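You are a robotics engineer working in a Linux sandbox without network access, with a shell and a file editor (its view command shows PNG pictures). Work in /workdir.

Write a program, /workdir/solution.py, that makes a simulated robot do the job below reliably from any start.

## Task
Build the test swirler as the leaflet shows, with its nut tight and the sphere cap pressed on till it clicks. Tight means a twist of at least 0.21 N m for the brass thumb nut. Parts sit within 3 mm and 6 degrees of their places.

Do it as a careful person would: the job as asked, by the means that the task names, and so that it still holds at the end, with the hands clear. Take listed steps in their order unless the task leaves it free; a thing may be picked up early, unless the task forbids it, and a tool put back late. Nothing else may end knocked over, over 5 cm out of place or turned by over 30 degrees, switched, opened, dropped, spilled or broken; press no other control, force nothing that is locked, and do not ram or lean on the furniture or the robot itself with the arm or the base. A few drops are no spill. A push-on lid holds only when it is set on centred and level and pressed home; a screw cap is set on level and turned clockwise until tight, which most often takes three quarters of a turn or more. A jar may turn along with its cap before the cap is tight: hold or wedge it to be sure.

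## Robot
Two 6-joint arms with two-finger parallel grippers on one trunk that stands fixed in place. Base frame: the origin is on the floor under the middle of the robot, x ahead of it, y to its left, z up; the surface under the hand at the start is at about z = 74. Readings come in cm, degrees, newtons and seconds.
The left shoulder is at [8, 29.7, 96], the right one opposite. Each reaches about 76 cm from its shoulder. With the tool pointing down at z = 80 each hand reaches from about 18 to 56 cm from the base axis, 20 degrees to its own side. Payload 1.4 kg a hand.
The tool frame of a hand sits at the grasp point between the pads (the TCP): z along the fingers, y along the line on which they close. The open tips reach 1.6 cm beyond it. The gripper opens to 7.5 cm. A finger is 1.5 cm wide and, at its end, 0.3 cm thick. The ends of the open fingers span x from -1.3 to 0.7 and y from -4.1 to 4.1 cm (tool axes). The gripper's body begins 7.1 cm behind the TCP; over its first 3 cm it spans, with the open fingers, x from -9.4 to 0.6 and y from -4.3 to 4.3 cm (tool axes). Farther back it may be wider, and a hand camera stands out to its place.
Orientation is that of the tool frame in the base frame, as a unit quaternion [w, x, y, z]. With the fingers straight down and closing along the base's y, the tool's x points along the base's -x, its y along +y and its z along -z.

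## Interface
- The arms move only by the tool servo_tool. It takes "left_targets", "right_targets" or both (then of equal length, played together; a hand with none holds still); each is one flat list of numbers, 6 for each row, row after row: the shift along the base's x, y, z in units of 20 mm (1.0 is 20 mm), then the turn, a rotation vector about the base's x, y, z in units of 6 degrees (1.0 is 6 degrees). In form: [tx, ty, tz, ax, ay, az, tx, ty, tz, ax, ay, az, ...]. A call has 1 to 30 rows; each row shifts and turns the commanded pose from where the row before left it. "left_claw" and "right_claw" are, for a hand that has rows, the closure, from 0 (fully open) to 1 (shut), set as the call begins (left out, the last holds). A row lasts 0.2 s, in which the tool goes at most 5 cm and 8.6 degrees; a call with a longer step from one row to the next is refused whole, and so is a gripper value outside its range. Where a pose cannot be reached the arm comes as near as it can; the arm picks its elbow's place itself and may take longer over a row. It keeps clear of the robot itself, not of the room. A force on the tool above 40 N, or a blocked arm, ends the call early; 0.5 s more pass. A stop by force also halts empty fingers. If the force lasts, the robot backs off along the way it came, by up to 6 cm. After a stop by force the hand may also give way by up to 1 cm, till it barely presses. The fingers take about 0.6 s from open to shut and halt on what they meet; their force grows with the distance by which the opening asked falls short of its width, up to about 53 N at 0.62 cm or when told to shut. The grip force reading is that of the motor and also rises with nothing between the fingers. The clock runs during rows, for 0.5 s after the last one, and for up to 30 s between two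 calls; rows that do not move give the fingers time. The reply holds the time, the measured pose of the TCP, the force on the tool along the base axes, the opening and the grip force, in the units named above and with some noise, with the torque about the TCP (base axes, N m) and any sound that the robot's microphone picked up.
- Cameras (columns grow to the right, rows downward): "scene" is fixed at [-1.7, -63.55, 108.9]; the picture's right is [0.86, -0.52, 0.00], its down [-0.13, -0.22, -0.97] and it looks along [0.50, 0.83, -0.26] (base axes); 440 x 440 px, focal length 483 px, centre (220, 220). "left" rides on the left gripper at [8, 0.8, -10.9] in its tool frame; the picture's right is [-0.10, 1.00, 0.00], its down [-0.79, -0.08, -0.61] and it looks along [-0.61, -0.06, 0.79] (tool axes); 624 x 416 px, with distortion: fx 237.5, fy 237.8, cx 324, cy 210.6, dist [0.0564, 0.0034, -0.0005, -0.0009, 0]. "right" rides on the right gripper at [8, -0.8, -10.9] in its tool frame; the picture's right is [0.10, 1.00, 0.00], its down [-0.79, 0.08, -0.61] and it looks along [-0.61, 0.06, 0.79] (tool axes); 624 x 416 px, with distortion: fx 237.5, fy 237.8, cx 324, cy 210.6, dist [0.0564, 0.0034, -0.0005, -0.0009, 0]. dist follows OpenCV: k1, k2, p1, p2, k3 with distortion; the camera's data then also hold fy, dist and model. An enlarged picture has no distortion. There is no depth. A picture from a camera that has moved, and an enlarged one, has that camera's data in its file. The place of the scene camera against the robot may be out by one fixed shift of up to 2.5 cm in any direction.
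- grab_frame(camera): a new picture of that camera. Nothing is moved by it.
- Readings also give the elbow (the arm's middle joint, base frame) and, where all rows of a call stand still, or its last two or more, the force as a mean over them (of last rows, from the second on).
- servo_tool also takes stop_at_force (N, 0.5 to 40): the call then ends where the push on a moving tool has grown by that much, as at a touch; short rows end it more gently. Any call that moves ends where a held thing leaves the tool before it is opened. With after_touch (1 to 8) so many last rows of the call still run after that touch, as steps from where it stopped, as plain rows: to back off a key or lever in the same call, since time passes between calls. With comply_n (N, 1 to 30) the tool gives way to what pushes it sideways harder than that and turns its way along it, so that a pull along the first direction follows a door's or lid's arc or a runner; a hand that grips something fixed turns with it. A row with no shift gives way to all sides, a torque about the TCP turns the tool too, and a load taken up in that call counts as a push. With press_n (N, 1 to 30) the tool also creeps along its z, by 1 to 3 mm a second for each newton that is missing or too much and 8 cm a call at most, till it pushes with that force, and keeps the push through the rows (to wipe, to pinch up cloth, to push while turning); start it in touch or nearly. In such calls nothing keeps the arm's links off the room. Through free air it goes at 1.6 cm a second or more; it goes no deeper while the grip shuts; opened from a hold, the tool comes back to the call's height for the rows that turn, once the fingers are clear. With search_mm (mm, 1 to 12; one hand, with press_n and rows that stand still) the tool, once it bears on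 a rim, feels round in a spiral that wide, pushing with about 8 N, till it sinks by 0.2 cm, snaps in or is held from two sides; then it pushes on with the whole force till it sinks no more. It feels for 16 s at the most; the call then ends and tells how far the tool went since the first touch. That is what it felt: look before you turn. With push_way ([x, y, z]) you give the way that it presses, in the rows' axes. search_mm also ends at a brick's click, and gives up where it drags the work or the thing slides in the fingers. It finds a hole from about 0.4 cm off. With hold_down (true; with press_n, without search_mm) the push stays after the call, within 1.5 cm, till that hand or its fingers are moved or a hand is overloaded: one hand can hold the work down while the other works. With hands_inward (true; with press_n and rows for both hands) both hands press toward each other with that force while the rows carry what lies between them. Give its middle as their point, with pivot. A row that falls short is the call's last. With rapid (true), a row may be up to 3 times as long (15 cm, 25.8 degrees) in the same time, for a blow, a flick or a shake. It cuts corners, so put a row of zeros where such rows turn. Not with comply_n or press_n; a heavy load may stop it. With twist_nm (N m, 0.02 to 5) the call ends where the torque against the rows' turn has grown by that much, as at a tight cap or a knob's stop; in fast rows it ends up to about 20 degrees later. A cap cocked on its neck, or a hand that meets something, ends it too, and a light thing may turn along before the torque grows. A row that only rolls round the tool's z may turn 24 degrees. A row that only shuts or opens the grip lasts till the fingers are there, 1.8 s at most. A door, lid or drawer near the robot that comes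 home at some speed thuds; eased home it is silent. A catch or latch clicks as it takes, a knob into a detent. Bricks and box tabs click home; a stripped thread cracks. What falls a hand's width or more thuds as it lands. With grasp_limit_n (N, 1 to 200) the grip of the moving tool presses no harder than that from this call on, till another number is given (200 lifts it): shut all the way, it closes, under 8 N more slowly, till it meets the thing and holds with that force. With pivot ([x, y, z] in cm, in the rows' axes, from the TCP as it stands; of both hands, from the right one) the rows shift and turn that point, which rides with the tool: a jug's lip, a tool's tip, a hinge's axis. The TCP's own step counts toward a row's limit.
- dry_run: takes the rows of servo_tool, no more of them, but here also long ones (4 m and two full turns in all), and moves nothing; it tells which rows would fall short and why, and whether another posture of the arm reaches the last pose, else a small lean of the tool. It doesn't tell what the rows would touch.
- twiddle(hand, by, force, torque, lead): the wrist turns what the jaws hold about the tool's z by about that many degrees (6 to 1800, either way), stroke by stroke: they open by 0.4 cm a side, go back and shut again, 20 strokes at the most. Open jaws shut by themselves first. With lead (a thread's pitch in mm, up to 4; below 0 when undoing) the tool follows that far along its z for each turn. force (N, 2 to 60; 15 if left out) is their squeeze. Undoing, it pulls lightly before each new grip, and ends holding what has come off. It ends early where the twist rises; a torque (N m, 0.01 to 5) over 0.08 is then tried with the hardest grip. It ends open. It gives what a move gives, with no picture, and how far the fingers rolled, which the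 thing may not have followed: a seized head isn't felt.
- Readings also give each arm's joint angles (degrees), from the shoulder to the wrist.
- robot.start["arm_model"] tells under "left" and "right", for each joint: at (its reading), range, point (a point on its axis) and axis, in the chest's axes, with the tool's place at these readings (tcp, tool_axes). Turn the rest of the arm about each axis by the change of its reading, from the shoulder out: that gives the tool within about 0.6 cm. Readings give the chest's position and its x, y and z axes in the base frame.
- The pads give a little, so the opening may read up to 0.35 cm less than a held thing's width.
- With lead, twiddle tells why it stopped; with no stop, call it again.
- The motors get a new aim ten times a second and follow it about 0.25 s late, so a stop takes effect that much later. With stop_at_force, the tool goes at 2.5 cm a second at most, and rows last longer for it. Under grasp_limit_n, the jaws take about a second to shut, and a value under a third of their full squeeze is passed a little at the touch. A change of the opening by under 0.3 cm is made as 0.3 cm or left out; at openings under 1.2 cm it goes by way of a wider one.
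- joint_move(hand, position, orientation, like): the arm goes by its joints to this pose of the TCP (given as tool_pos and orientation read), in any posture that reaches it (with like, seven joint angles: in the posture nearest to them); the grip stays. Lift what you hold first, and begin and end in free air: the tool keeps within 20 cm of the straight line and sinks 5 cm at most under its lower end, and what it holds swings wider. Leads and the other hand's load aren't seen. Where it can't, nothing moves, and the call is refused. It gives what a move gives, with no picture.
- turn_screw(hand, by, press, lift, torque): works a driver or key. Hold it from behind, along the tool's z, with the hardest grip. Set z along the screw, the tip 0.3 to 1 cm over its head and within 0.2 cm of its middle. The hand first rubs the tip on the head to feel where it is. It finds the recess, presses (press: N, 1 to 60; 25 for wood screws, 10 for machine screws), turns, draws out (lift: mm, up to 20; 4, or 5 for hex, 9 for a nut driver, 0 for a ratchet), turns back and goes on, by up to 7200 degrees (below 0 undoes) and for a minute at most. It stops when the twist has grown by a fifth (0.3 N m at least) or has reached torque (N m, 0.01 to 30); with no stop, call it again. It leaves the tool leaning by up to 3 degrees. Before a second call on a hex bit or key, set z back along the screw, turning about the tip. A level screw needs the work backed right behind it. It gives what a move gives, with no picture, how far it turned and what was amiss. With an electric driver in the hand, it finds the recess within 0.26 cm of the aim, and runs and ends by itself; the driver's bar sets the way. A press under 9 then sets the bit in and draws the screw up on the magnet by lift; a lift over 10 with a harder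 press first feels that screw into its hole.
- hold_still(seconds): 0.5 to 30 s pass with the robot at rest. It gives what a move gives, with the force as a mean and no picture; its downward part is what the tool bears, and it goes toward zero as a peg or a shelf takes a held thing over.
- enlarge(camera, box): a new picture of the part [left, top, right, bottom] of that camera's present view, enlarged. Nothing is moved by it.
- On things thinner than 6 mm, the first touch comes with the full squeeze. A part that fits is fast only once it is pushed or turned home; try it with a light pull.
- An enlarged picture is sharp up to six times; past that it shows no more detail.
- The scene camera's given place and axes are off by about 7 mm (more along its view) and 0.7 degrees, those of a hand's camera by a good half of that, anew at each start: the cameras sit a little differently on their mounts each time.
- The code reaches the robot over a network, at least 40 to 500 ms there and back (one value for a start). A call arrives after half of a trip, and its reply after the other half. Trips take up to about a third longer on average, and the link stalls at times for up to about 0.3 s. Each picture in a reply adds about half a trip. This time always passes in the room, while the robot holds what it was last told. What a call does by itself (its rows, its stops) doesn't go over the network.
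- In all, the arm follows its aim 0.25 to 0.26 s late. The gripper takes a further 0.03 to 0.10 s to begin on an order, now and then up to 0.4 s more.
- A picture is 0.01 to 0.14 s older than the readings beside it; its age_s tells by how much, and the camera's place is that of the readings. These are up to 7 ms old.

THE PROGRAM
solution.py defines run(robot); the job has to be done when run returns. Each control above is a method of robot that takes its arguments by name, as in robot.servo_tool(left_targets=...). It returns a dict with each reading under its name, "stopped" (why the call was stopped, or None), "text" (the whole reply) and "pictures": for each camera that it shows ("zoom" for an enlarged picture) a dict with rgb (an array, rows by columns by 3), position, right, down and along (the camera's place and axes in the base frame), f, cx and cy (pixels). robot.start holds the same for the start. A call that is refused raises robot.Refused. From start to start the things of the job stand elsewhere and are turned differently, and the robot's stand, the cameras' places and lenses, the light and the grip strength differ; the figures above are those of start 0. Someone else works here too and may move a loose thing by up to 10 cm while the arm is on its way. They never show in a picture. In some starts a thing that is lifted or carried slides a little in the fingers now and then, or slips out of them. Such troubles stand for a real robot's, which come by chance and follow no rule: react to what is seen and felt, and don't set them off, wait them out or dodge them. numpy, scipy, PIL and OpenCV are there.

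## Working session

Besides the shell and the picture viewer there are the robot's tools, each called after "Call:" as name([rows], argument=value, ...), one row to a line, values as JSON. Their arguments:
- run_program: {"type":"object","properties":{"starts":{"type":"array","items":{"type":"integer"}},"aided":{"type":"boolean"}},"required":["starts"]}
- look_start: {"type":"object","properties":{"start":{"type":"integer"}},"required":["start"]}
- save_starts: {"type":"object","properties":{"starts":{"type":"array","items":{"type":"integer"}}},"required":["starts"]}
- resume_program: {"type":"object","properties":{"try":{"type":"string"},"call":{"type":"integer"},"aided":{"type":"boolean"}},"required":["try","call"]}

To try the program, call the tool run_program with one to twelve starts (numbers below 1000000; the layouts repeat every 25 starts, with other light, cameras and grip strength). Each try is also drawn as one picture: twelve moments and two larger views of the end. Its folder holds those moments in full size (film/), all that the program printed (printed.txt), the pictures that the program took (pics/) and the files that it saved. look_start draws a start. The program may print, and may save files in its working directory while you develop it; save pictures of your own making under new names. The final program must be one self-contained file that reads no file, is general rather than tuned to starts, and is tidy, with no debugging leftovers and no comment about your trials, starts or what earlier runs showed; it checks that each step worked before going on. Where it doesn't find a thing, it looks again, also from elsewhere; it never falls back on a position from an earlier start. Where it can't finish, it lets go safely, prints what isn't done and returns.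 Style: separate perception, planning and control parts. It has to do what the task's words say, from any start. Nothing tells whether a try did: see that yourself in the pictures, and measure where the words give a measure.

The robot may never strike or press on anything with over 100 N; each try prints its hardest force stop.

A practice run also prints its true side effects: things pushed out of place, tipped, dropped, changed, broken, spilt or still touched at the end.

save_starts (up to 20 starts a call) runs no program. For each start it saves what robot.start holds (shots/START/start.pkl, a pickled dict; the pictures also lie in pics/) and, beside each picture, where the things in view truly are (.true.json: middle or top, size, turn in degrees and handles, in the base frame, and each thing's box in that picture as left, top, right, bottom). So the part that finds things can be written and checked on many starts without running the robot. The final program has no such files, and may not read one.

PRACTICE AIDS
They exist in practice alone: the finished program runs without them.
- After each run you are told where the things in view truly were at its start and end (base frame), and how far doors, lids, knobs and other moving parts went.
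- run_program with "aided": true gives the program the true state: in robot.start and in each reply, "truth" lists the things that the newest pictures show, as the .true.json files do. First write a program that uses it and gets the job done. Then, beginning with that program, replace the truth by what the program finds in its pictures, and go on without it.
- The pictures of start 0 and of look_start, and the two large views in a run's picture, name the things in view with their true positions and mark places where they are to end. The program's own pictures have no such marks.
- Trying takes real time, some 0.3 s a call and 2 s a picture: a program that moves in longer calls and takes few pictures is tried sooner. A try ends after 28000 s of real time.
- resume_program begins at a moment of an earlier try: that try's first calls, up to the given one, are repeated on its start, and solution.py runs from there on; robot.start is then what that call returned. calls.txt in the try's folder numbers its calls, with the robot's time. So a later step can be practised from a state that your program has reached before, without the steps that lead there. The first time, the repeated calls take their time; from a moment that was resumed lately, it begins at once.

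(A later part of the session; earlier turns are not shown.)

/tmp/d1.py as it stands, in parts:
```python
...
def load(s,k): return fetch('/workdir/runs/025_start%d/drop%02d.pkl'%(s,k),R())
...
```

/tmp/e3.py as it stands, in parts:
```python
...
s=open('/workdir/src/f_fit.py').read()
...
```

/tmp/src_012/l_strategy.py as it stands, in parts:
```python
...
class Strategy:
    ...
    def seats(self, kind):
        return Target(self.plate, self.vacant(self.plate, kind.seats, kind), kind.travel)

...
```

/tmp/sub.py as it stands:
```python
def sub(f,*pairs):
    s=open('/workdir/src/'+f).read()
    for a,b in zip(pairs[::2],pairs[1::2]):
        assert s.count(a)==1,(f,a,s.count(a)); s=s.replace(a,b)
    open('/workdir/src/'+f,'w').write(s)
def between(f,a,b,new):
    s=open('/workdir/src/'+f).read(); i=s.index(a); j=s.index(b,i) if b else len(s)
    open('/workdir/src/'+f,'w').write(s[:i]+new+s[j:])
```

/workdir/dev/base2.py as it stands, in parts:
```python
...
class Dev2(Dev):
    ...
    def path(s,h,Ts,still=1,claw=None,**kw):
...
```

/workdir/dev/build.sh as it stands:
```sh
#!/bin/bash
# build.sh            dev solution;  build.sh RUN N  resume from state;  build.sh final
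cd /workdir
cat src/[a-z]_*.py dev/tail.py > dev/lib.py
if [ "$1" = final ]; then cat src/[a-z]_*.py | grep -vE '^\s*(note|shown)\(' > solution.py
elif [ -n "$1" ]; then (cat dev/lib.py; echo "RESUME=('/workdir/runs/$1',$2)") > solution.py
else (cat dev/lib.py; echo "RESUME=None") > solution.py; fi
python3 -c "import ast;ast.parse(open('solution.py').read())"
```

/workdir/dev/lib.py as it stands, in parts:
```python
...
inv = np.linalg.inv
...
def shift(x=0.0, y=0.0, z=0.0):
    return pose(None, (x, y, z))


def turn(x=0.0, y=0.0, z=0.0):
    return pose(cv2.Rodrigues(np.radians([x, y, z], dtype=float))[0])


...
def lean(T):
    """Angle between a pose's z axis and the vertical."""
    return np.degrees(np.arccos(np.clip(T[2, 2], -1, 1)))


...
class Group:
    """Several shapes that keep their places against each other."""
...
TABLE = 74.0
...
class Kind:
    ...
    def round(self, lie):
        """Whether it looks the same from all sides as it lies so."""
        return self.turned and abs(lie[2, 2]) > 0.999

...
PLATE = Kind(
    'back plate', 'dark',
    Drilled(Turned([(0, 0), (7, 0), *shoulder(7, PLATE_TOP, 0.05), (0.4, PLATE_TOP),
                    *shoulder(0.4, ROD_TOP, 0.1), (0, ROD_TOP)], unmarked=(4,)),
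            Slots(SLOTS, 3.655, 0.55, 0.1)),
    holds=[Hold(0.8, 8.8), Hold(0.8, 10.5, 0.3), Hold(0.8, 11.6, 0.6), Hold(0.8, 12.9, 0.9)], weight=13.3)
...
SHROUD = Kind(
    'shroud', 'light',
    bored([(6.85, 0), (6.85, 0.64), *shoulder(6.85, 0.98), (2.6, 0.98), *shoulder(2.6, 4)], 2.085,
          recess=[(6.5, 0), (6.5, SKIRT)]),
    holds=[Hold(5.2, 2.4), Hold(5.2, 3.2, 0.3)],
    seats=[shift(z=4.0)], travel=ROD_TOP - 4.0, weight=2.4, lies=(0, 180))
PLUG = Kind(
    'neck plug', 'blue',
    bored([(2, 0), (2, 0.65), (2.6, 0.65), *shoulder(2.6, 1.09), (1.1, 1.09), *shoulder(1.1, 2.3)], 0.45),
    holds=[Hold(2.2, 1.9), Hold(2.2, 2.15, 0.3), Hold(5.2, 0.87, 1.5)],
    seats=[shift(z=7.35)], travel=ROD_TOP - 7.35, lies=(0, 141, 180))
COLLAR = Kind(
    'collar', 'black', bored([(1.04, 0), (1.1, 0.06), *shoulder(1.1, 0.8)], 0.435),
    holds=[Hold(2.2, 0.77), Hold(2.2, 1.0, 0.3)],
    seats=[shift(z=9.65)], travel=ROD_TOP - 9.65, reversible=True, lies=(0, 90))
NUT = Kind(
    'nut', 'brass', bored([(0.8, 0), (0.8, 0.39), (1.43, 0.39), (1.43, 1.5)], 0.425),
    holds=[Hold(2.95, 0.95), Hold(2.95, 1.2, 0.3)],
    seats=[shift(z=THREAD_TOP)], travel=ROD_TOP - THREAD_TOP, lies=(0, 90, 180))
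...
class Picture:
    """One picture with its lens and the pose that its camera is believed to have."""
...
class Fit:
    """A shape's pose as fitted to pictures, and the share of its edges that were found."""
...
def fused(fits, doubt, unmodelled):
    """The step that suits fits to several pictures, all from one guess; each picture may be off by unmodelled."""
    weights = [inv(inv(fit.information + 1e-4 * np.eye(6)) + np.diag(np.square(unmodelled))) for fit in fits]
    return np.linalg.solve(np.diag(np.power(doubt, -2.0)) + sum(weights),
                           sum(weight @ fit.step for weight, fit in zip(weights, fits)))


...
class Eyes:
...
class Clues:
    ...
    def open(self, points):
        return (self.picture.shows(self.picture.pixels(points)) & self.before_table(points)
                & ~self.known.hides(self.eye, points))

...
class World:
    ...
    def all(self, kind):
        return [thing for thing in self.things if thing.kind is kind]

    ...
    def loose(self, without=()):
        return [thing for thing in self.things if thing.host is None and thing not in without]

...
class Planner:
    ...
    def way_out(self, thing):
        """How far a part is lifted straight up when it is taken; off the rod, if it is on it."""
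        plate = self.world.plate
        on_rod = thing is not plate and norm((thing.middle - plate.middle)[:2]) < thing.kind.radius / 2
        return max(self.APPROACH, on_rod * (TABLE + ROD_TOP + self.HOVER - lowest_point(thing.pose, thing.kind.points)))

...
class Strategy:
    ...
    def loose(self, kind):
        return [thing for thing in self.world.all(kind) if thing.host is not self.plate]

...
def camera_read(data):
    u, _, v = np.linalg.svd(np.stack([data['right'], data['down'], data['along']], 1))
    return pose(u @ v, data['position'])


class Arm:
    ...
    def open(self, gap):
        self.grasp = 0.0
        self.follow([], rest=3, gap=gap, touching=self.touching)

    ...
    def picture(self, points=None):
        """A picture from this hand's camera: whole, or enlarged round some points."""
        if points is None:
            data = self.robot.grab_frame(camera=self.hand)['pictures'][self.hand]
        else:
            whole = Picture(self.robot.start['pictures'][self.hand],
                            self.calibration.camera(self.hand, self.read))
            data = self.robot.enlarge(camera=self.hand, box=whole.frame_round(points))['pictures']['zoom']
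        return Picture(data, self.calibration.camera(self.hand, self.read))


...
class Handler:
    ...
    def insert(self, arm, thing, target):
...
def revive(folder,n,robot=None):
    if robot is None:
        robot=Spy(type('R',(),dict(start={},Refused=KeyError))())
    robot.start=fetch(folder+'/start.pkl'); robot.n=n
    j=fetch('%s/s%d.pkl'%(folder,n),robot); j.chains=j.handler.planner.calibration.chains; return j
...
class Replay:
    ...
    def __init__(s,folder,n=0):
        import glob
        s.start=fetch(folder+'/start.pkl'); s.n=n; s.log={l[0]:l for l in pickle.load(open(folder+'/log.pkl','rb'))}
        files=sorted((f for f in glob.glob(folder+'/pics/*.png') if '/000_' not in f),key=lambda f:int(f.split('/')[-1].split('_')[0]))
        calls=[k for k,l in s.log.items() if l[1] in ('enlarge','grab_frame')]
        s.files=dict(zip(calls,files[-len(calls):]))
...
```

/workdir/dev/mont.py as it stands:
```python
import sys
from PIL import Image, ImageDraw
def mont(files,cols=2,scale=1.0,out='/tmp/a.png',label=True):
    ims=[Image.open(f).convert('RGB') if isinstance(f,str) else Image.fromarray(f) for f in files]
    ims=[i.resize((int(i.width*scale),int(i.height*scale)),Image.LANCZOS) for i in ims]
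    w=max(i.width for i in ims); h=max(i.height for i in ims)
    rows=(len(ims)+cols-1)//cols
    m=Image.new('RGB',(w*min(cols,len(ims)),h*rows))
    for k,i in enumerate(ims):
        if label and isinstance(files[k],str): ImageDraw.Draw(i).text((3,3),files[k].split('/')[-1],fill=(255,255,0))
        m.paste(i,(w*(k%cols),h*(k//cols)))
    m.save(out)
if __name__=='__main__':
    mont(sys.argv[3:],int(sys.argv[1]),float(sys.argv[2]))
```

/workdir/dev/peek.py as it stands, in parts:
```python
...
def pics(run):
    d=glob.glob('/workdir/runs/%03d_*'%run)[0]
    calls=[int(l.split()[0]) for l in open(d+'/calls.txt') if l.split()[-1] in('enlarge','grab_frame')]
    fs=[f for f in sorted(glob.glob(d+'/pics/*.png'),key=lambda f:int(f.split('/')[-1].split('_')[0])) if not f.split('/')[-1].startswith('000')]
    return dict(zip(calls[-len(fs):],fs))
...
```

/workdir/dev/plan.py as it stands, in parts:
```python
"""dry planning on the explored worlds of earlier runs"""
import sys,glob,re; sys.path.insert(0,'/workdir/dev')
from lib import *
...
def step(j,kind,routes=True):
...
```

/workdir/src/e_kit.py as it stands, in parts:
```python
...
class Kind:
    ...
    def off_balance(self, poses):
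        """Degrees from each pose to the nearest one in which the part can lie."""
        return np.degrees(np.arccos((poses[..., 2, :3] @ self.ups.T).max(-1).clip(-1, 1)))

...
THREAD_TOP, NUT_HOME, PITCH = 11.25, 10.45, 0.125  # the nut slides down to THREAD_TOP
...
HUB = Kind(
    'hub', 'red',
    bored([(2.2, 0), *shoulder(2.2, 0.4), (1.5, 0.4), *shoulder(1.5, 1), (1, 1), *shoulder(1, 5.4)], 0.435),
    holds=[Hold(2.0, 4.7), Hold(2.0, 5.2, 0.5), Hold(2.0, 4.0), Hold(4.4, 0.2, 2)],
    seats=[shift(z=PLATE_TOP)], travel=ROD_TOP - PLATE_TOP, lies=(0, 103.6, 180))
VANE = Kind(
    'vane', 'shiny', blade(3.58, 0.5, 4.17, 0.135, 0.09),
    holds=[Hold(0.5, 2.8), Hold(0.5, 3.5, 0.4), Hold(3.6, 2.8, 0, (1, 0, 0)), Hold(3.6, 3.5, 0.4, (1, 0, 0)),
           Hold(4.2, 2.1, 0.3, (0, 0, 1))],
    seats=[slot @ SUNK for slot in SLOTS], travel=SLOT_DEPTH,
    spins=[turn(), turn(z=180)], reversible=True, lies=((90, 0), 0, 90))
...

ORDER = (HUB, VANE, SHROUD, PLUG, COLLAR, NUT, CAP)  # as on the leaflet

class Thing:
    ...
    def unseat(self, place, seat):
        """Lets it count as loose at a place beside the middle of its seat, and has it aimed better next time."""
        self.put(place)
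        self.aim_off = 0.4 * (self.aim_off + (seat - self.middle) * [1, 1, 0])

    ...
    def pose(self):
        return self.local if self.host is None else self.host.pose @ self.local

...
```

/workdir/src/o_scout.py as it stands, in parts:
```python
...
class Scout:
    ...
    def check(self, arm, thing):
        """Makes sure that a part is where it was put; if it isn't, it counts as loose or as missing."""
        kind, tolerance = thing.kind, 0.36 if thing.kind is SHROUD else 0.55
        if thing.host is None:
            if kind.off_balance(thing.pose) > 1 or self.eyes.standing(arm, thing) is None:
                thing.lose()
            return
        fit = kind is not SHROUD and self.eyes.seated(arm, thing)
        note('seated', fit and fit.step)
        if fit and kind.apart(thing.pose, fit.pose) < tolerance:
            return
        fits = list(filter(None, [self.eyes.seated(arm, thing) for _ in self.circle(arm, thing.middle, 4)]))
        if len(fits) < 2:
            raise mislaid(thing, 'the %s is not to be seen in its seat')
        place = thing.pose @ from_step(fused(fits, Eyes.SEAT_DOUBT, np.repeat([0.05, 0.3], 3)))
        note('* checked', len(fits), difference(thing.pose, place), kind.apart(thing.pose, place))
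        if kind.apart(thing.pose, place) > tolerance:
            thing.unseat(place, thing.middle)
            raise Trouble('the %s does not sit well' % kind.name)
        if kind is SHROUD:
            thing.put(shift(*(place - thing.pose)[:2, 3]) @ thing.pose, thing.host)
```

```bash
cd /workdir && cat > /tmp/n1.py <<'E'
import glob,sys,json; sys.path.insert(0,'/workdir/dev')
from lib import *
from mont import mont
d='/workdir/runs/042_start202'
files=sorted((f for f in glob.glob(d+'/pics/*.png') if '/000_' not in f),key=lambda f:int(f.split('/')[-1].split('_')[0]))
calls=[l.split() for l in open(d+'/calls.txt') if l.split() and l.split()[-1] in ('enlarge','grab_frame')]
m={int(c[0]):f for c,f in zip(calls,files[-len(calls):])}
mont([m[k] for k in (907,911,1062,1073)],2,.8)
P=shift(45.5,13.0,TABLE)@turn(z=49)
stack=Group([(PLATE.shape,np.eye(4))]+[(k.shape,k.seats[0]) for k in (SHROUD,PLUG,COLLAR)])
for ks in ((470,472,474,476),(497,499,501,504),(655,657,659,662),(907,911)):
    fits=[]
    for k in ks:
        data=json.load(open(m[k][:-3]+'json')); data['rgb']=cv2.imread(m[k])[...,::-1].copy()
        pic=Picture(data,camera_read(data))
        cov=Group([(NUT.shape,P@shift(z=10.6))])
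        f=max((Fit(pic,stack,P@shift(a,b,0),(1.2,1.2,.8,2.5,2.5,.1),cov) for a in (-1,1) for b in (-1,1)),key=lambda f:f.support)
        pic.camera=P@inv(f.pose)@pic.camera
        g=Fit(pic,NUT.shape,P@NUT.seats[0],Eyes.SEAT_DOUBT,Group([(stack,P)]))
        print(k,round(f.support,2),round(g.support,2),g.step)
        if g.support>.45: fits.append(g)
    if fits: print('fused',fused(fits,Eyes.SEAT_DOUBT,np.repeat([.05,.3],3)))
E
timeout 150 python3 /tmp/n1.py
```

```text
470 0.59 0.61 [-0.21  0.06 -1.09  0.47 -0.66 -0.  ]
472 0.7 0.32 [ 0.16  0.16 -0.52 -1.12  0.06  0.  ]
474 0.6 0.63 [-0.13  0.3  -1.02  0.31 -0.31 -0.  ]
476 0.64 0.66 [-0.11  0.14 -0.7  -0.39  0.06  0.  ]
fused [-0.15  0.11 -1.02  0.09 -0.39 -0.  ]
497 0.64 0.5 [ 0.2   0.34 -0.56 -1.4   0.75 -0.  ]
499 0.63 0.61 [-0.25  0.04 -1.04 -0.22  0.11  0.  ]
501 0.64 0.79 [-0.07 -0.05 -0.71 -0.3  -1.35  0.  ]
504 0.55 0.36 [-0.   -0.21  0.52 -0.77  0.57 -0.  ]
fused [-0.06  0.03 -0.96 -0.55 -0.1  -0.01]
655 0.64 0.62 [ 0.04  0.22 -1.01  0.23 -0.26  0.  ]
657 0.65 0.62 [-0.22  0.04 -1.01  0.21  0.06 -0.  ]
659 0.63 0.38 [ 0.02  0.08 -0.23  2.18  0.46 -0.  ]
662 0.53 0.64 [-0.15  0.18 -0.6  -0.83 -0.58  0.  ]
fused [-0.08  0.12 -0.99 -0.05 -0.26  0.  ]
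907 0.39 0.7 [-0.09 -0.02 -0.05  0.02 -0.65 -0.  ]
911 0.61 0.68 [-0.12 -0.11  0.1  -0.15 -0.11 -0.  ]
fused [-0.1  -0.06  0.01 -0.03 -0.43 -0.  ]
```

View /tmp/a.png

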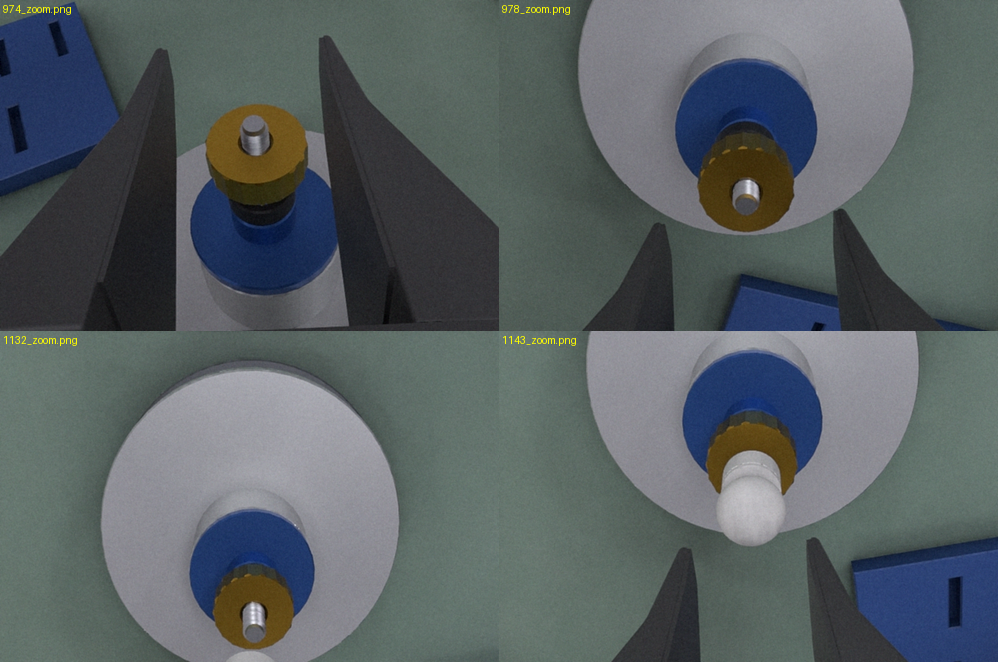

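```bash
cd /workdir && python3 - <<'E'
import sys; sys.path.insert(0,'/tmp')
from sub import *
sub('e_kit.py',
"""ORDER = (HUB, VANE""",
"""NUT_UPSIDE_DOWN = shift(z=NUT_HOME + NUT.height) @ turn(y=180)  # that way round, it slips past the thread
ORDER = (HUB, VANE""")
sub('o_scout.py',
"""            thing.unseat(place, thing.middle)
""",
"""            sunk = kind is NUT and place[2, 3] < thing.pose[2, 3] - tolerance
            thing.unseat(thing.host.pose @ NUT_UPSIDE_DOWN if sunk else place, thing.middle)
""")
E
dev/build.sh; cat > /tmp/n2.py <<'E'
import sys; sys.path.insert(0,'/workdir/dev')
from plan import *
f='/workdir/runs/'+sys.argv[1]
ns=sorted(int(re.findall(r's(\d+)\.pkl',x)[0]) for x in glob.glob(f+'/s[0-9]*.pkl'))
for n in ns[::-1]:
    j=revive(f,n)
    if not j.tight and not j.strategy.loose(NUT): break
nut=j.world.all(NUT)[0]; j.unchecked=None
nut.unseat(nut.host.pose@NUT_UPSIDE_DOWN,nut.middle); print(nut.middle,nut.aim_off,lean(nut.pose),NUT.off_balance(nut.pose),j.handler.planner.way_out(nut))
for _ in range(5):
    if not j.strategy.loose(NUT): break
    print(step(j,NUT)[1],flush=True)
E
(timeout 200 python3 /tmp/n2.py 036_start17 > /tmp/o1 2>&1 &  timeout 200 python3 /tmp/n2.py 036_start19 > /tmp/o2 2>&1; wait); cat /tmp/o1 /tmp/o2
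```

```text
[47.78 19.75 85.2 ] [0. 0. 0.] 180.0 0.0 4.609999999999999
nutL2.4 w3.0 48/36>(32,2 L90) tip
nutL2.9 w3.0 35/55>P
[45.5  12.56 85.2 ] [-0. -0.  0.] 180.0 0.0 4.609999999999999
nutL2.4 w3.0 48/36>(34,6 L90) tip
nutL3.0 w3.0 25/65>P
```

```bash
cd /workdir && dev/build.sh final && awk 'length>120' solution.py | head && python3 -c "import solution" && diff bak/solution_final_042.py solution.py; wc -l solution.py; cp solution.py bak/solution_final_043.py
```

```text
663a664
> NUT_UPSIDE_DOWN = shift(z=NUT_HOME + NUT.height) @ turn(y=180)  # that way round, it slips past the thread
2767c2768,2769
<             thing.unseat(place, thing.middle)
---
>             sunk = kind is NUT and place[2, 3] < thing.pose[2, 3] - tolerance
>             thing.unseat(thing.host.pose @ NUT_UPSIDE_DOWN if sunk else place, thing.middle)
2912 solution.py
```

Call:
run_program(starts=[203,204,205,206,207], aided=false)

```text
start 203: the program ran to its end; ended at 1765 s after 788 calls; force stops 0; side effects: none; picture: runs/043_start203/film.png
truly, at the start (base frame, cm): swirler back plate middle [56.0, 13.5, 80.8], turned 110.0 degrees; swirler vane middle [43.5, 40.8, 76.5], turned -117.0 degrees; swirler vane middle [40.5, 34.7, 76.5], turned -117.0 degrees; swirler vane middle [46.9, 39.1, 76.5], turned -117.0 degrees; swirler vane middle [43.9, 33.0, 76.5], turned -117.0 degrees; swirler vane middle [50.3, 37.4, 76.5], turned -117.0 degrees; swirler vane middle [47.3, 31.3, 76.5], turned -117.0 degrees; swirler vane middle [53.7, 35.7, 76.5], turned -117.0 degrees; swirler vane middle [50.7, 29.6, 76.5], turned -117.0 degrees; swirler vane middle [57.1, 34.0, 76.5], turned -117.0 degrees; swirler hub middle [32.4, 23.7, 76.7], turned -63.0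 degrees; swirler shroud middle [47.8, -7.7, 76.0], turned -178.0 degrees; neck plug middle [34.4, 10.8, 75.1], turned 79.0 degrees; clamp collar middle [62.1, -2.6, 74.4], turned 129.0 degrees; brass thumb nut middle [35.9, -20.7, 74.7], turned -1.0 degrees; sphere cap middle [35.6, -5.0, 75.0], turned -29.0 degrees
truly, at the end (base frame, cm): swirler back plate middle [46.2, 17.3, 80.8], turned 69.0 degrees; swirler vane middle [41.5, 16.5, 76.5], turned 39.0 degrees; swirler vane middle [49.2, 13.6, 76.5], turned 159.0 degrees; swirler vane middle [42.2, 19.7, 76.5], turned -1.0 degrees; swirler vane middle [46.1, 12.6, 76.5], turned 119.0 degrees; swirler vane middle [43.2, 13.7, 76.5], turned 79.0 degrees; swirler vane middle [47.9, 21.6, 76.5], turned -81.0 degrees; swirler shroud middle [46.2, 17.3, 80.0], turned -152.0 degrees; neck plug middle [46.3, 17.3, 82.5], turned 88.0 degrees; clamp collar middle [46.3, 17.2, 84.0], turned 150.0 degrees; brass thumb nut middle [46.2, 17.3, 85.2], turned -109.0 degrees; sphere cap middle [46.2, 17.3, 88.2], turned 0.0 degrees; rest button middle [39.1, -33.5, 76.3], turned -90.0 degrees; locating dowel middle [39.1, -38.5, 77.2], turned -90.0 degrees; short sphere post middle [44.3, -33.5, 77.7], turned -90.0 degrees; strap clamp middle [32.8, -45.7, 74.5], turned -90.0 degrees
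Trouble: the shroud is in the way of the neck plug
The swirler is built.

start 204: the program ran to its end; ended at 1662 s after 713 calls; force stops 0; side effects: none; picture: runs/043_start204/film.png
truly, at the start (base frame, cm): swirler back plate middle [51.2, 10.0, 80.8], turned -155.0 degrees; swirler vane middle [47.7, 40.1, 76.5], turned -108.0 degrees; swirler vane middle [45.6, 33.6, 76.5], turned -108.0 degrees; swirler vane middle [51.3, 38.9, 76.5], turned -108.0 degrees; swirler vane middle [49.2, 32.4, 76.5], turned -108.0 degrees; swirler vane middle [54.9, 37.7, 76.5], turned -108.0 degrees; swirler vane middle [52.8, 31.2, 76.5], turned -108.0 degrees; swirler vane middle [58.5, 36.5, 76.5], turned -108.0 degrees; swirler vane middle [56.4, 30.0, 76.5], turned -108.0 degrees; swirler vane middle [62.1, 35.3, 76.5], turned -108.0 degrees; swirler hub middle [34.4, 39.3, 76.7], turned 6.0 degrees; swirler shroud middle [49.4, -16.1, 76.0], turned 52.0 degrees; neck plug middle [33.8, 3.6, 75.1], turned -165.0 degrees; clamp collar middle [28.7, 16.5, 74.4], turned -171.0 degrees; brass thumb nut middle [35.8, 21.4, 74.7], turned 154.0 degrees; sphere cap middle [35.2, -25.0, 75.0], turned 97.0 degrees
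truly, at the end (base frame, cm): swirler back plate middle [44.2, 14.3, 80.8], turned -3.0 degrees; swirler vane middle [39.7, 12.9, 76.5], turned 47.0 degrees; swirler vane middle [45.2, 18.9, 76.5], turned -73.0 degrees; swirler vane middle [41.6, 10.4, 76.5], turned 86.0 degrees; swirler vane middle [42.0, 18.5, 76.5], turned -33.0 degrees; swirler vane middle [44.7, 9.6, 76.5], turned 127.0 degrees; swirler vane middle [39.8, 16.2, 76.5], turned 7.0 degrees; swirler vane middle [48.8, 14.0, 76.5], turned 27.0 degrees; swirler shroud middle [44.1, 14.2, 80.0], turned 57.0 degrees; neck plug middle [44.2, 14.2, 82.5], turned -70.0 degrees; clamp collar middle [44.2, 14.2, 84.0], turned -128.0 degrees; brass thumb nut middle [44.2, 14.3, 85.2], turned -53.0 degrees; sphere cap middle [44.2, 14.3, 88.2], turned -119.0 degrees; rest button middle [39.1, -33.5, 76.3], turned -90.0 degrees; locating dowel middle [39.1, -38.5, 77.2], turned -90.0 degrees; short sphere post middle [44.3, -33.5, 77.7], turned -90.0 degrees
The swirler is built.

start 205: the program ran to its end; ended at 1415 s after 664 calls; force stops 0; side effects: none; picture: runs/043_start205/film.png
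truly, at the start (base frame, cm): swirler back plate middle [58.6, 9.3, 80.8], turned -174.0 degrees; swirler vane middle [43.8, 34.8, 76.5], turned -91.0 degrees; swirler vane middle [43.7, 28.0, 76.5], turned -91.0 degrees; swirler vane middle [47.6, 34.7, 76.5], turned -91.0 degrees; swirler vane middle [47.5, 27.9, 76.5], turned -91.0 degrees; swirler vane middle [51.4, 34.6, 76.5], turned -91.0 degrees; swirler vane middle [51.3, 27.8, 76.5], turned -91.0 degrees; swirler vane middle [55.2, 34.5, 76.5], turned -91.0 degrees; swirler vane middle [55.1, 27.7, 76.5], turned -91.0 degrees; swirler vane middle [59.0, 34.4, 76.5], turned -91.0 degrees; swirler hub middle [39.5, 12.3, 76.7], turned -174.0 degrees; swirler shroud middle [59.1, -8.5, 76.0], turned -78.0 degrees; neck plug middle [37.8, -7.8, 75.1], turned 139.0 degrees; clamp collar middle [46.0, 2.0, 74.4], turned -101.0 degrees; brass thumb nut middle [44.7, -15.8, 74.7], turned 92.0 degrees; sphere cap middle [41.5, 2.5, 75.0], turned -123.0 degrees
truly, at the end (base frame, cm): swirler back plate middle [43.8, 14.1, 80.8], turned -170.0 degrees; swirler vane middle [47.9, 16.3, 76.5], turned 60.0 degrees; swirler vane middle [46.8, 10.4, 76.5], turned 160.0 degrees; swirler vane middle [39.2, 13.3, 76.5], turned -141.0 degrees; swirler vane middle [48.4, 13.2, 76.5], turned -160.0 degrees; swirler vane middle [39.8, 16.4, 76.5], turned -1.0 degrees; swirler vane middle [43.8, 9.3, 76.5], turned 119.0 degrees; swirler vane middle [40.7, 10.5, 76.5], turned 79.0 degrees; swirler vane middle [42.3, 18.5, 76.5], turned -41.0 degrees; swirler hub middle [43.8, 14.0, 78.1], turned -144.0 degrees; swirler shroud middle [43.8, 14.1, 80.0], turned -64.0 degrees; neck plug middle [43.8, 14.1, 82.5], turned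 152.0 degrees; clamp collar middle [43.9, 14.0, 84.0], turned 16.0 degrees; brass thumb nut middle [43.8, 14.0, 85.2], turned -21.0 degrees; sphere cap middle [43.8, 14.0, 88.2], turned -178.0 degrees; door lever middle [8.9, 47.2, 102.1], turned to -0.0 degrees (shut 0.0, open 40.0)
truly, parts that move: door lever turns from 0 (shut) to 40 (open) degrees: -0 at the start, -0 to -0 on the way, -0 at the end
The swirler is built.

start 206: the program ran to its end; ended at 1769 s after 722 calls; force stops 0; side effects: none; picture: runs/043_start206/film.png
truly, at the start (base frame, cm): swirler back plate middle [53.9, 12.3, 80.8], turned 152.0 degrees; swirler vane middle [44.9, 35.4, 76.5], turned -91.0 degrees; swirler vane middle [44.7, 28.6, 76.5], turned -91.0 degrees; swirler vane middle [48.7, 35.3, 76.5], turned -91.0 degrees; swirler vane middle [48.5, 28.5, 76.5], turned -91.0 degrees; swirler vane middle [52.5, 35.2, 76.5], turned -91.0 degrees; swirler vane middle [52.3, 28.4, 76.5], turned -91.0 degrees; swirler vane middle [56.3, 35.1, 76.5], turned -91.0 degrees; swirler vane middle [56.1, 28.3, 76.5], turned -91.0 degrees; swirler vane middle [60.1, 35.0, 76.5], turned -91.0 degrees; swirler hub middle [36.5, 37.3, 76.7], turned -69.0 degrees; swirler shroud middle [48.0, -7.2, 76.0], turned -92.0 degrees; neck plug middle [43.0, -19.8, 75.1], turned -134.0 degrees; clamp collar middle [38.2, 12.8, 74.4], turned 92.0 degrees; brass thumb nut middle [32.6, -20.1, 74.7], turned 100.0 degrees; sphere cap middle [57.0, -19.6, 75.0], turned 47.0 degrees
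truly, at the end (base frame, cm): swirler back plate middle [46.8, 16.6, 80.8], turned 1.0 degrees; swirler vane middle [44.4, 20.7, 76.5], turned -29.0 degrees; swirler vane middle [42.4, 14.9, 76.5], turned 51.0 degrees; swirler vane middle [50.4, 19.7, 76.5], turned -109.0 degrees; swirler vane middle [44.5, 12.5, 76.5], turned 91.0 degrees; swirler vane middle [47.5, 21.3, 76.5], turned -69.0 degrees; swirler vane middle [50.5, 13.6, 76.5], turned 171.0 degrees; swirler vane middle [47.7, 12.0, 76.5], turned 131.0 degrees; swirler vane middle [42.4, 18.1, 76.5], turned -169.0 degrees; swirler vane middle [51.5, 16.7, 76.5], turned 31.0 degrees; swirler shroud middle [46.9, 16.6, 80.0], turned -72.0 degrees; neck plug middle [46.9, 16.6, 82.5], turned -100.0 degrees; clamp collar middle [46.9, 16.6, 84.0], turned 108.0 degrees; brass thumb nut middle [46.8, 16.6, 85.2], turned -3.0 degrees; sphere cap middle [46.8, 16.6, 88.2], turned 176.0 degrees; rest button middle [39.1, -33.5, 76.3], turned -90.0 degrees
Trouble: the sphere cap does not go in
The swirler is built.

start 207: the program ran to its end; ended at 1537 s after 654 calls; force stops 0; side effects: none; picture: runs/043_start207/film.png
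truly, at the start (base frame, cm): swirler back plate middle [48.4, 5.0, 80.8], turned -78.0 degrees; swirler vane middle [38.0, 28.3, 76.5], turned -97.0 degrees; swirler vane middle [37.2, 21.6, 76.5], turned -97.0 degrees; swirler vane middle [41.8, 27.9, 76.5], turned -97.0 degrees; swirler vane middle [41.0, 21.1, 76.5], turned -97.0 degrees; swirler vane middle [45.6, 27.4, 76.5], turned -97.0 degrees; swirler vane middle [44.8, 20.7, 76.5], turned -97.0 degrees; swirler vane middle [49.4, 26.9, 76.5], turned -97.0 degrees; swirler vane middle [48.5, 20.2, 76.5], turned -97.0 degrees; swirler vane middle [53.1, 26.5, 76.5], turned -97.0 degrees; swirler hub middle [64.9, 36.4, 76.7], turned 45.0 degrees; swirler shroud middle [48.3, -12.9, 76.0], turned 6.0 degrees; neck plug middle [70.3, 23.8, 75.1], turned -174.0 degrees; clamp collar middle [36.8, -2.4, 74.4], turned 139.0 degrees; brass thumb nut middle [40.5, -24.0, 74.7], turned 31.0 degrees; sphere cap middle [46.4, -25.2, 75.0], turned -175.0 degrees
truly, at the end (base frame, cm): swirler back plate middle [41.3, 7.9, 80.8], turned 43.0 degrees; swirler vane middle [44.7, 11.1, 76.5], turned -107.0 degrees; swirler vane middle [45.9, 8.1, 76.5], turned 33.0 degrees; swirler vane middle [41.9, 12.5, 76.5], turned -67.0 degrees; swirler vane middle [36.9, 6.1, 76.5], turned 53.0 degrees; swirler vane middle [39.1, 3.7, 76.5], turned 93.0 degrees; swirler vane middle [36.7, 9.2, 76.5], turned 12.0 degrees; swirler vane middle [42.3, 3.3, 76.5], turned 132.0 degrees; swirler shroud middle [41.3, 7.9, 80.0], turned 31.0 degrees; neck plug middle [41.3, 7.8, 82.5], turned 156.0 degrees; clamp collar middle [41.3, 7.8, 84.0], turned -150.0 degrees; brass thumb nut middle [41.2, 7.9, 85.2], turned -86.0 degrees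; sphere cap middle [41.2, 7.9, 88.2], turned -52.0 degrees; door lever middle [8.9, 47.2, 102.1], turned to -0.0 degrees (shut 0.0, open 40.0); rest button middle [44.1, -38.5, 76.3], turned -90.0 degrees; locating dowel middle [44.1, -43.5, 77.2], turned -90.0 degrees
truly, parts that move: door lever turns from 0 (shut) to 40 (open) degrees: -0 at the start, -0 to -0 on the way, -0 at the end
Trouble: the shroud is not where it was
The swirler is built.
```

View /workdir/runs/043_start206/film.png

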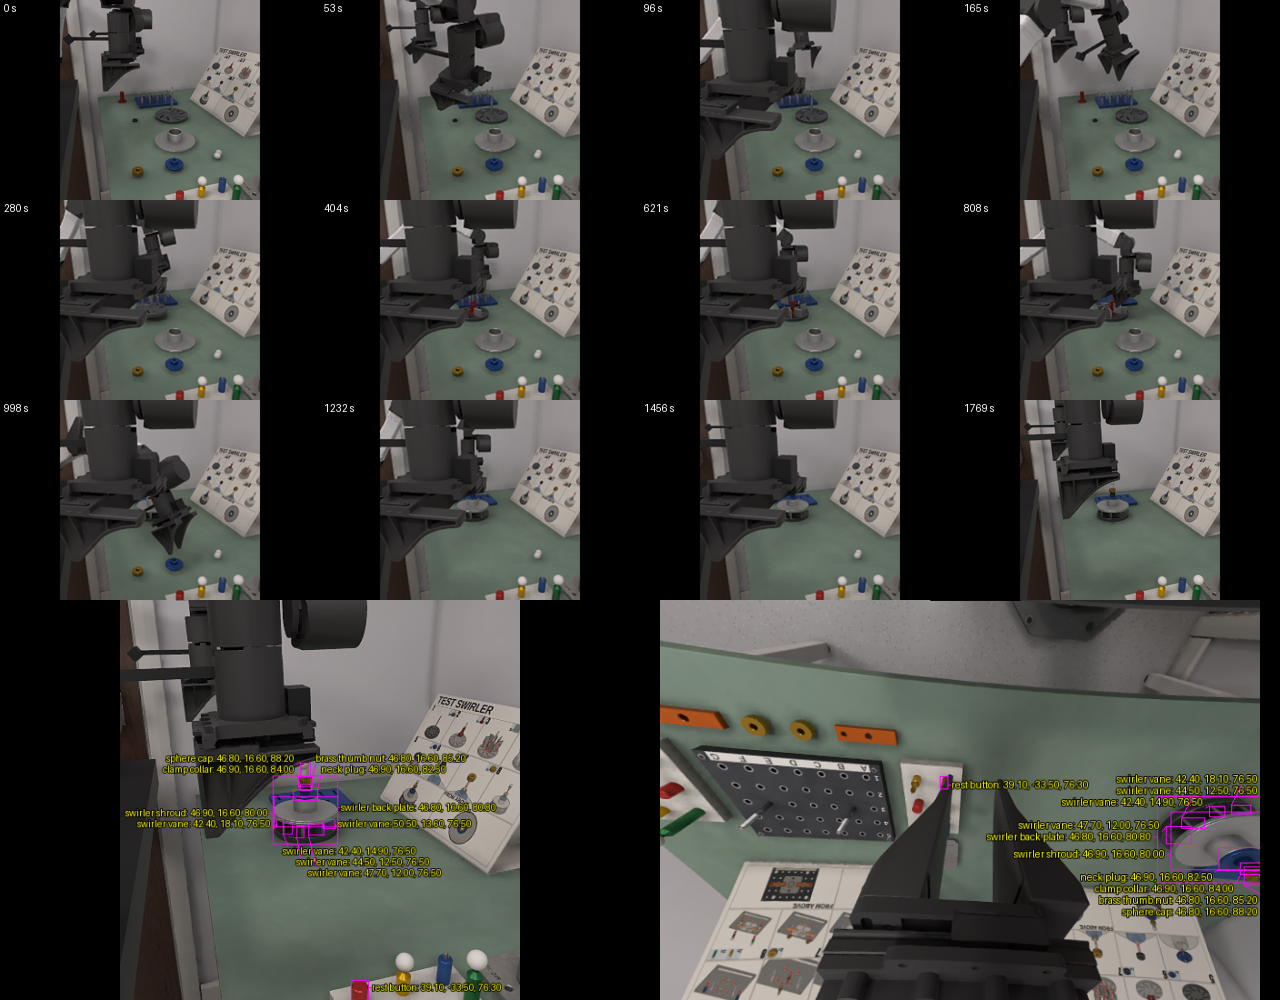

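```bash
cd /workdir && cmp solution.py bak/solution_final_043.py && for s in 203 204 205 206 207; do echo "== $s"; cat runs/043_start$s/printed.txt; ls runs/043_start$s; done; grep -n -i "vane" solution.py | head -80
```

```text
== 203
Trouble: the shroud is in the way of the neck plug
The swirler is built.
calls.txt
film
film.png
pics
printed.txt
solution.py
== 204
The swirler is built.
calls.txt
film
film.png
pics
printed.txt
solution.py
== 205
The swirler is built.
calls.txt
film
film.png
pics
printed.txt
solution.py
== 206
Trouble: the sphere cap does not go in
The swirler is built.
calls.txt
film
film.png
pics
printed.txt
solution.py
== 207
Trouble: the shroud is not where it was
The swirler is built.
calls.txt
film
film.png
pics
printed.txt
solution.py
631:VANE = Kind(
632:    'vane', 'shiny', blade(3.58, 0.5, 4.17, 0.135, 0.09),
665:ORDER = (HUB, VANE, SHROUD, PLUG, COLLAR, NUT, CAP)  # as on the leaflet
1341:        return seen @ thing.local @ (self.leaning(arm, picture, thing, seen) if thing.kind is VANE else np.eye(4))
1343:    def leaning(self, arm, picture, vane, host):
1344:        """How a vane leans in its slot, if it clearly does; host is its host's pose as seen."""
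1345:        picture.camera = vane.host.pose @ inv(host) @ picture.camera
1346:        covers, pivot = self.covers(arm, picture, [vane]), shift(z=SLOT_DEPTH / 2)
1347:        fits = [Fit(picture, VANE.shape, vane.pose @ pivot @ turn(x=angle) @ inv(pivot), self.SLOT_DOUBT, covers)
1350:        return inv(vane.pose) @ best.pose if best.support > max(1.3 * fits[0].support, self.FAIR) else np.eye(4)
1358:        method = EdgeOnFit if thing.kind is VANE and arm.gap < 1 else GripFit
1568:            self.things.append(Thing(VANE))
1586:        places = kind.seats if host is self.plate else [slot @ SUNK for slot in RACK_SLOTS if kind is VANE]
1970:    PLAIN_GRIP = VANE.grips[1][0]  # upright, by the faces
1979:        return [vane for vane in self.world.all(VANE) if vane.host is None]
1982:        """The places of a host that are vacant for a thing, without those that another, fallen vane is near."""
1983:        strays = [vane for vane in self.strays() if vane is not thing]
1985:            norm((host.pose @ place)[:2, 3] - vane.middle[:2]) > self.nearness(vane, vane) for vane in strays)]
2006:        if kind is not VANE:
2010:        for vane in self.strays():
2011:            move = self.deliver(vane, self.plate, self.world.rack) or self.uncover(vane)
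2014:        vanes = [vane for vane in self.loose(VANE) if vane.host]
2015:        return vanes and (self.settle_plate() or self.prepared(
2016:            self.move(vanes, self.places_in(self.plate, vanes[0])), partial(self.help_vanes, vanes)))
2134:    def plain_cost(self, vane):
2135:        return self.planner.best_pose('left', vane.pose @ VANE.symmetries @ self.PLAIN_GRIP.pose, Planner.APPROACH,
2136:                                      self.PLAIN_GRIP.width + Planner.OPENING, [vane])[0]
2138:    def help_vanes(self, vanes, to_beat):
2139:        """Turns the plate if a vane is handy, else takes a vane to a handier slot of the rack."""
2140:        handiest = min(vanes, key=self.plain_cost)
2142:            return self.turn_plate(vanes, handiest, to_beat)
2148:        return self.move(vanes, Target(VANE, rack, handy))
2150:    def turn_plate(self, vanes, vane, to_beat):
2152:        plate, vacant, options = self.plate, self.world.vacant(self.plate, VANE), []
2153:        if any(norm(stray.middle - plate.middle) < PLATE.reach + VANE.reach for stray in self.strays()):
2158:                costs = [self.planner.placing('left', vane, self.PLAIN_GRIP, Target(VANE, plate, [seat]))[0]
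2160:            if min(costs) + self.plain_cost(vane) < min(to_beat, self.EASY):
2164:                helps = self.move(vanes, self.places_in(plate, vane), below=to_beat)
2471:        """Like lower, for the shroud: nothing centres it, so it is aimed anew just over the vanes."""
```

```bash
cd /workdir && sed -n 620,640p solution.py; tail -25 runs/043_start206/calls.txt | cut -c1-330; echo; for d in runs/042_start* runs/043_start*; do echo "== $d"; cat $d/printed.txt; grep -i -c -E "click|thud|crack" $d/calls.txt; done
```

```text
            Slots(SLOTS, 3.655, 0.55, 0.1)),
    holds=[Hold(0.8, 8.8), Hold(0.8, 10.5, 0.3), Hold(0.8, 11.6, 0.6), Hold(0.8, 12.9, 0.9)], weight=13.3)
RACK = Kind(
    'rack', 'blue',
    Drilled(box((-6.73, 6.73), (-9.43, 9.43), (0, PLATE_TOP)), Slots(RACK_SLOTS, 3.72, 0.6, 0.1)),
    spins=[turn()])
HUB = Kind(
    'hub', 'red',
    bored([(2.2, 0), *shoulder(2.2, 0.4), (1.5, 0.4), *shoulder(1.5, 1), (1, 1), *shoulder(1, 5.4)], 0.435),
    holds=[Hold(2.0, 4.7), Hold(2.0, 5.2, 0.5), Hold(2.0, 4.0), Hold(4.4, 0.2, 2)],
    seats=[shift(z=PLATE_TOP)], travel=ROD_TOP - PLATE_TOP, lies=(0, 103.6, 180))
VANE = Kind(
    'vane', 'shiny', blade(3.58, 0.5, 4.17, 0.135, 0.09),
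    holds=[Hold(0.5, 2.8), Hold(0.5, 3.5, 0.4), Hold(3.6, 2.8, 0, (1, 0, 0)), Hold(3.6, 3.5, 0.4, (1, 0, 0)),
           Hold(4.2, 2.1, 0.3, (0, 0, 1))],
    seats=[slot @ SUNK for slot in SLOTS], travel=SLOT_DEPTH,
    spins=[turn(), turn(z=180)], reversible=True, lies=((90, 0), 0, 90))
SHROUD = Kind(
    'shroud', 'light',
    bored([(6.85, 0), (6.85, 0.64), *shoulder(6.85, 0.98), (2.6, 0.98), *shoulder(2.6, 4)], 2.085,
          recess=[(6.5, 0), (6.5, SKIRT)]),
698 1714.8 s enlarge
699 1716.6 s servo_tool
700 1719.1 s servo_tool
701 1720.9 s servo_tool
702 1722.6 s servo_tool
703 1725.0 s servo_tool
704 1727.5 s servo_tool
705 1733.5 s servo_tool
706 1733.9 s enlarge
707 1735.5 s enlarge
708 1737.8 s servo_tool
709 1739.7 s servo_tool
710 1741.2 s servo_tool
711 1742.7 s servo_tool
712 1744.3 s servo_tool
713 1745.8 s servo_tool
714 1748.9 s servo_tool
715 1751.1 s servo_tool
716 1753.0 s servo_tool
717 1755.3 s servo_tool
718 1757.1 s servo_tool
719 1759.2 s servo_tool
720 1759.7 s enlarge
721 1765.5 s servo_tool
722 1768.5 s servo_tool

== runs/042_start199
The swirler is built.
0
== runs/042_start200
Trouble: the vane does not go in
The swirler is built.
0
== runs/042_start201
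Trouble: no place for the vane as it is held
Trouble: a pose is out of reach of the left arm
The swirler is built.
0
== runs/042_start202
Trouble: a part has slipped out of the left hand
Trouble: the nut does not sit well
Trouble: the nut does not sit well
Trouble: the nut does not sit well
Trouble: the nut does not sit well
Trouble: the nut does not sit well
Trouble: the nut does not sit well
Trouble: the nut does not sit well
Trouble: the nut does not sit well
Trouble: the nut does not sit well
Trouble: the nut does not sit well
Trouble: a part has slipped out of the left hand
The swirler is built.
0
== runs/042_start212
The swirler is built.
0
== runs/043_start203
Trouble: the shroud is in the way of the neck plug
The swirler is built.
0
== runs/043_start204
The swirler is built.
0
== runs/043_start205
The swirler is built.
0
== runs/043_start206
Trouble: the sphere cap does not go in
The swirler is built.
0
== runs/043_start207
Trouble: the shroud is not where it was
The swirler is built.
0
```

```bash
cd /workdir && grep -n -E "class Fitter|def tighten|def screw|def press|def click|TIGHT|twist_nm|twiddle|click" solution.py; python3 - <<'E'
from PIL import Image
import glob
ims=[]
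for d in sorted(glob.glob('runs/042_start*'))+sorted(glob.glob('runs/043_start*')):
    im=Image.open(d+'/film.png')
    f=sorted(glob.glob(d+'/film/*'))
    print(d,f[-3:])
E
```

```text
1592:        """The hosts and poses in which a missing thing may sit; the cap sits only where it has clicked."""
1675:    OPENING, TIGHT_OPENING, LETTING_GO = 1.4, 0.8, 0.8  # the gap beyond a part's width
1814:            for opening in (self.OPENING, self.TIGHT_OPENING):
2494:    def press(arm):
2540:    def tighten(self, nut):
runs/042_start199 ['runs/042_start199/film/09_1198s.png', 'runs/042_start199/film/10_1404s.png', 'runs/042_start199/film/11_1710s.png']
runs/042_start200 ['runs/042_start200/film/09_974s.png', 'runs/042_start200/film/10_1203s.png', 'runs/042_start200/film/11_1368s.png']
runs/042_start201 ['runs/042_start201/film/09_1105s.png', 'runs/042_start201/film/10_1381s.png', 'runs/042_start201/film/11_1612s.png']
runs/042_start202 ['runs/042_start202/film/09_1560s.png', 'runs/042_start202/film/10_2023s.png', 'runs/042_start202/film/11_2482s.png']
runs/042_start212 ['runs/042_start212/film/09_981s.png', 'runs/042_start212/film/10_1211s.png', 'runs/042_start212/film/11_1419s.png']
runs/043_start203 ['runs/043_start203/film/09_1233s.png', 'runs/043_start203/film/10_1439s.png', 'runs/043_start203/film/11_1765s.png']
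runs/043_start204 ['runs/043_start204/film/09_1149s.png', 'runs/043_start204/film/10_1415s.png', 'runs/043_start204/film/11_1662s.png']
runs/043_start205 ['runs/043_start205/film/09_1010s.png', 'runs/043_start205/film/10_1248s.png', 'runs/043_start205/film/11_1415s.png']
runs/043_start206 ['runs/043_start206/film/09_1232s.png', 'runs/043_start206/film/10_1456s.png', 'runs/043_start206/film/11_1769s.png']
runs/043_start207 ['runs/043_start207/film/09_1073s.png', 'runs/043_start207/film/10_1258s.png', 'runs/043_start207/film/11_1537s.png']
```

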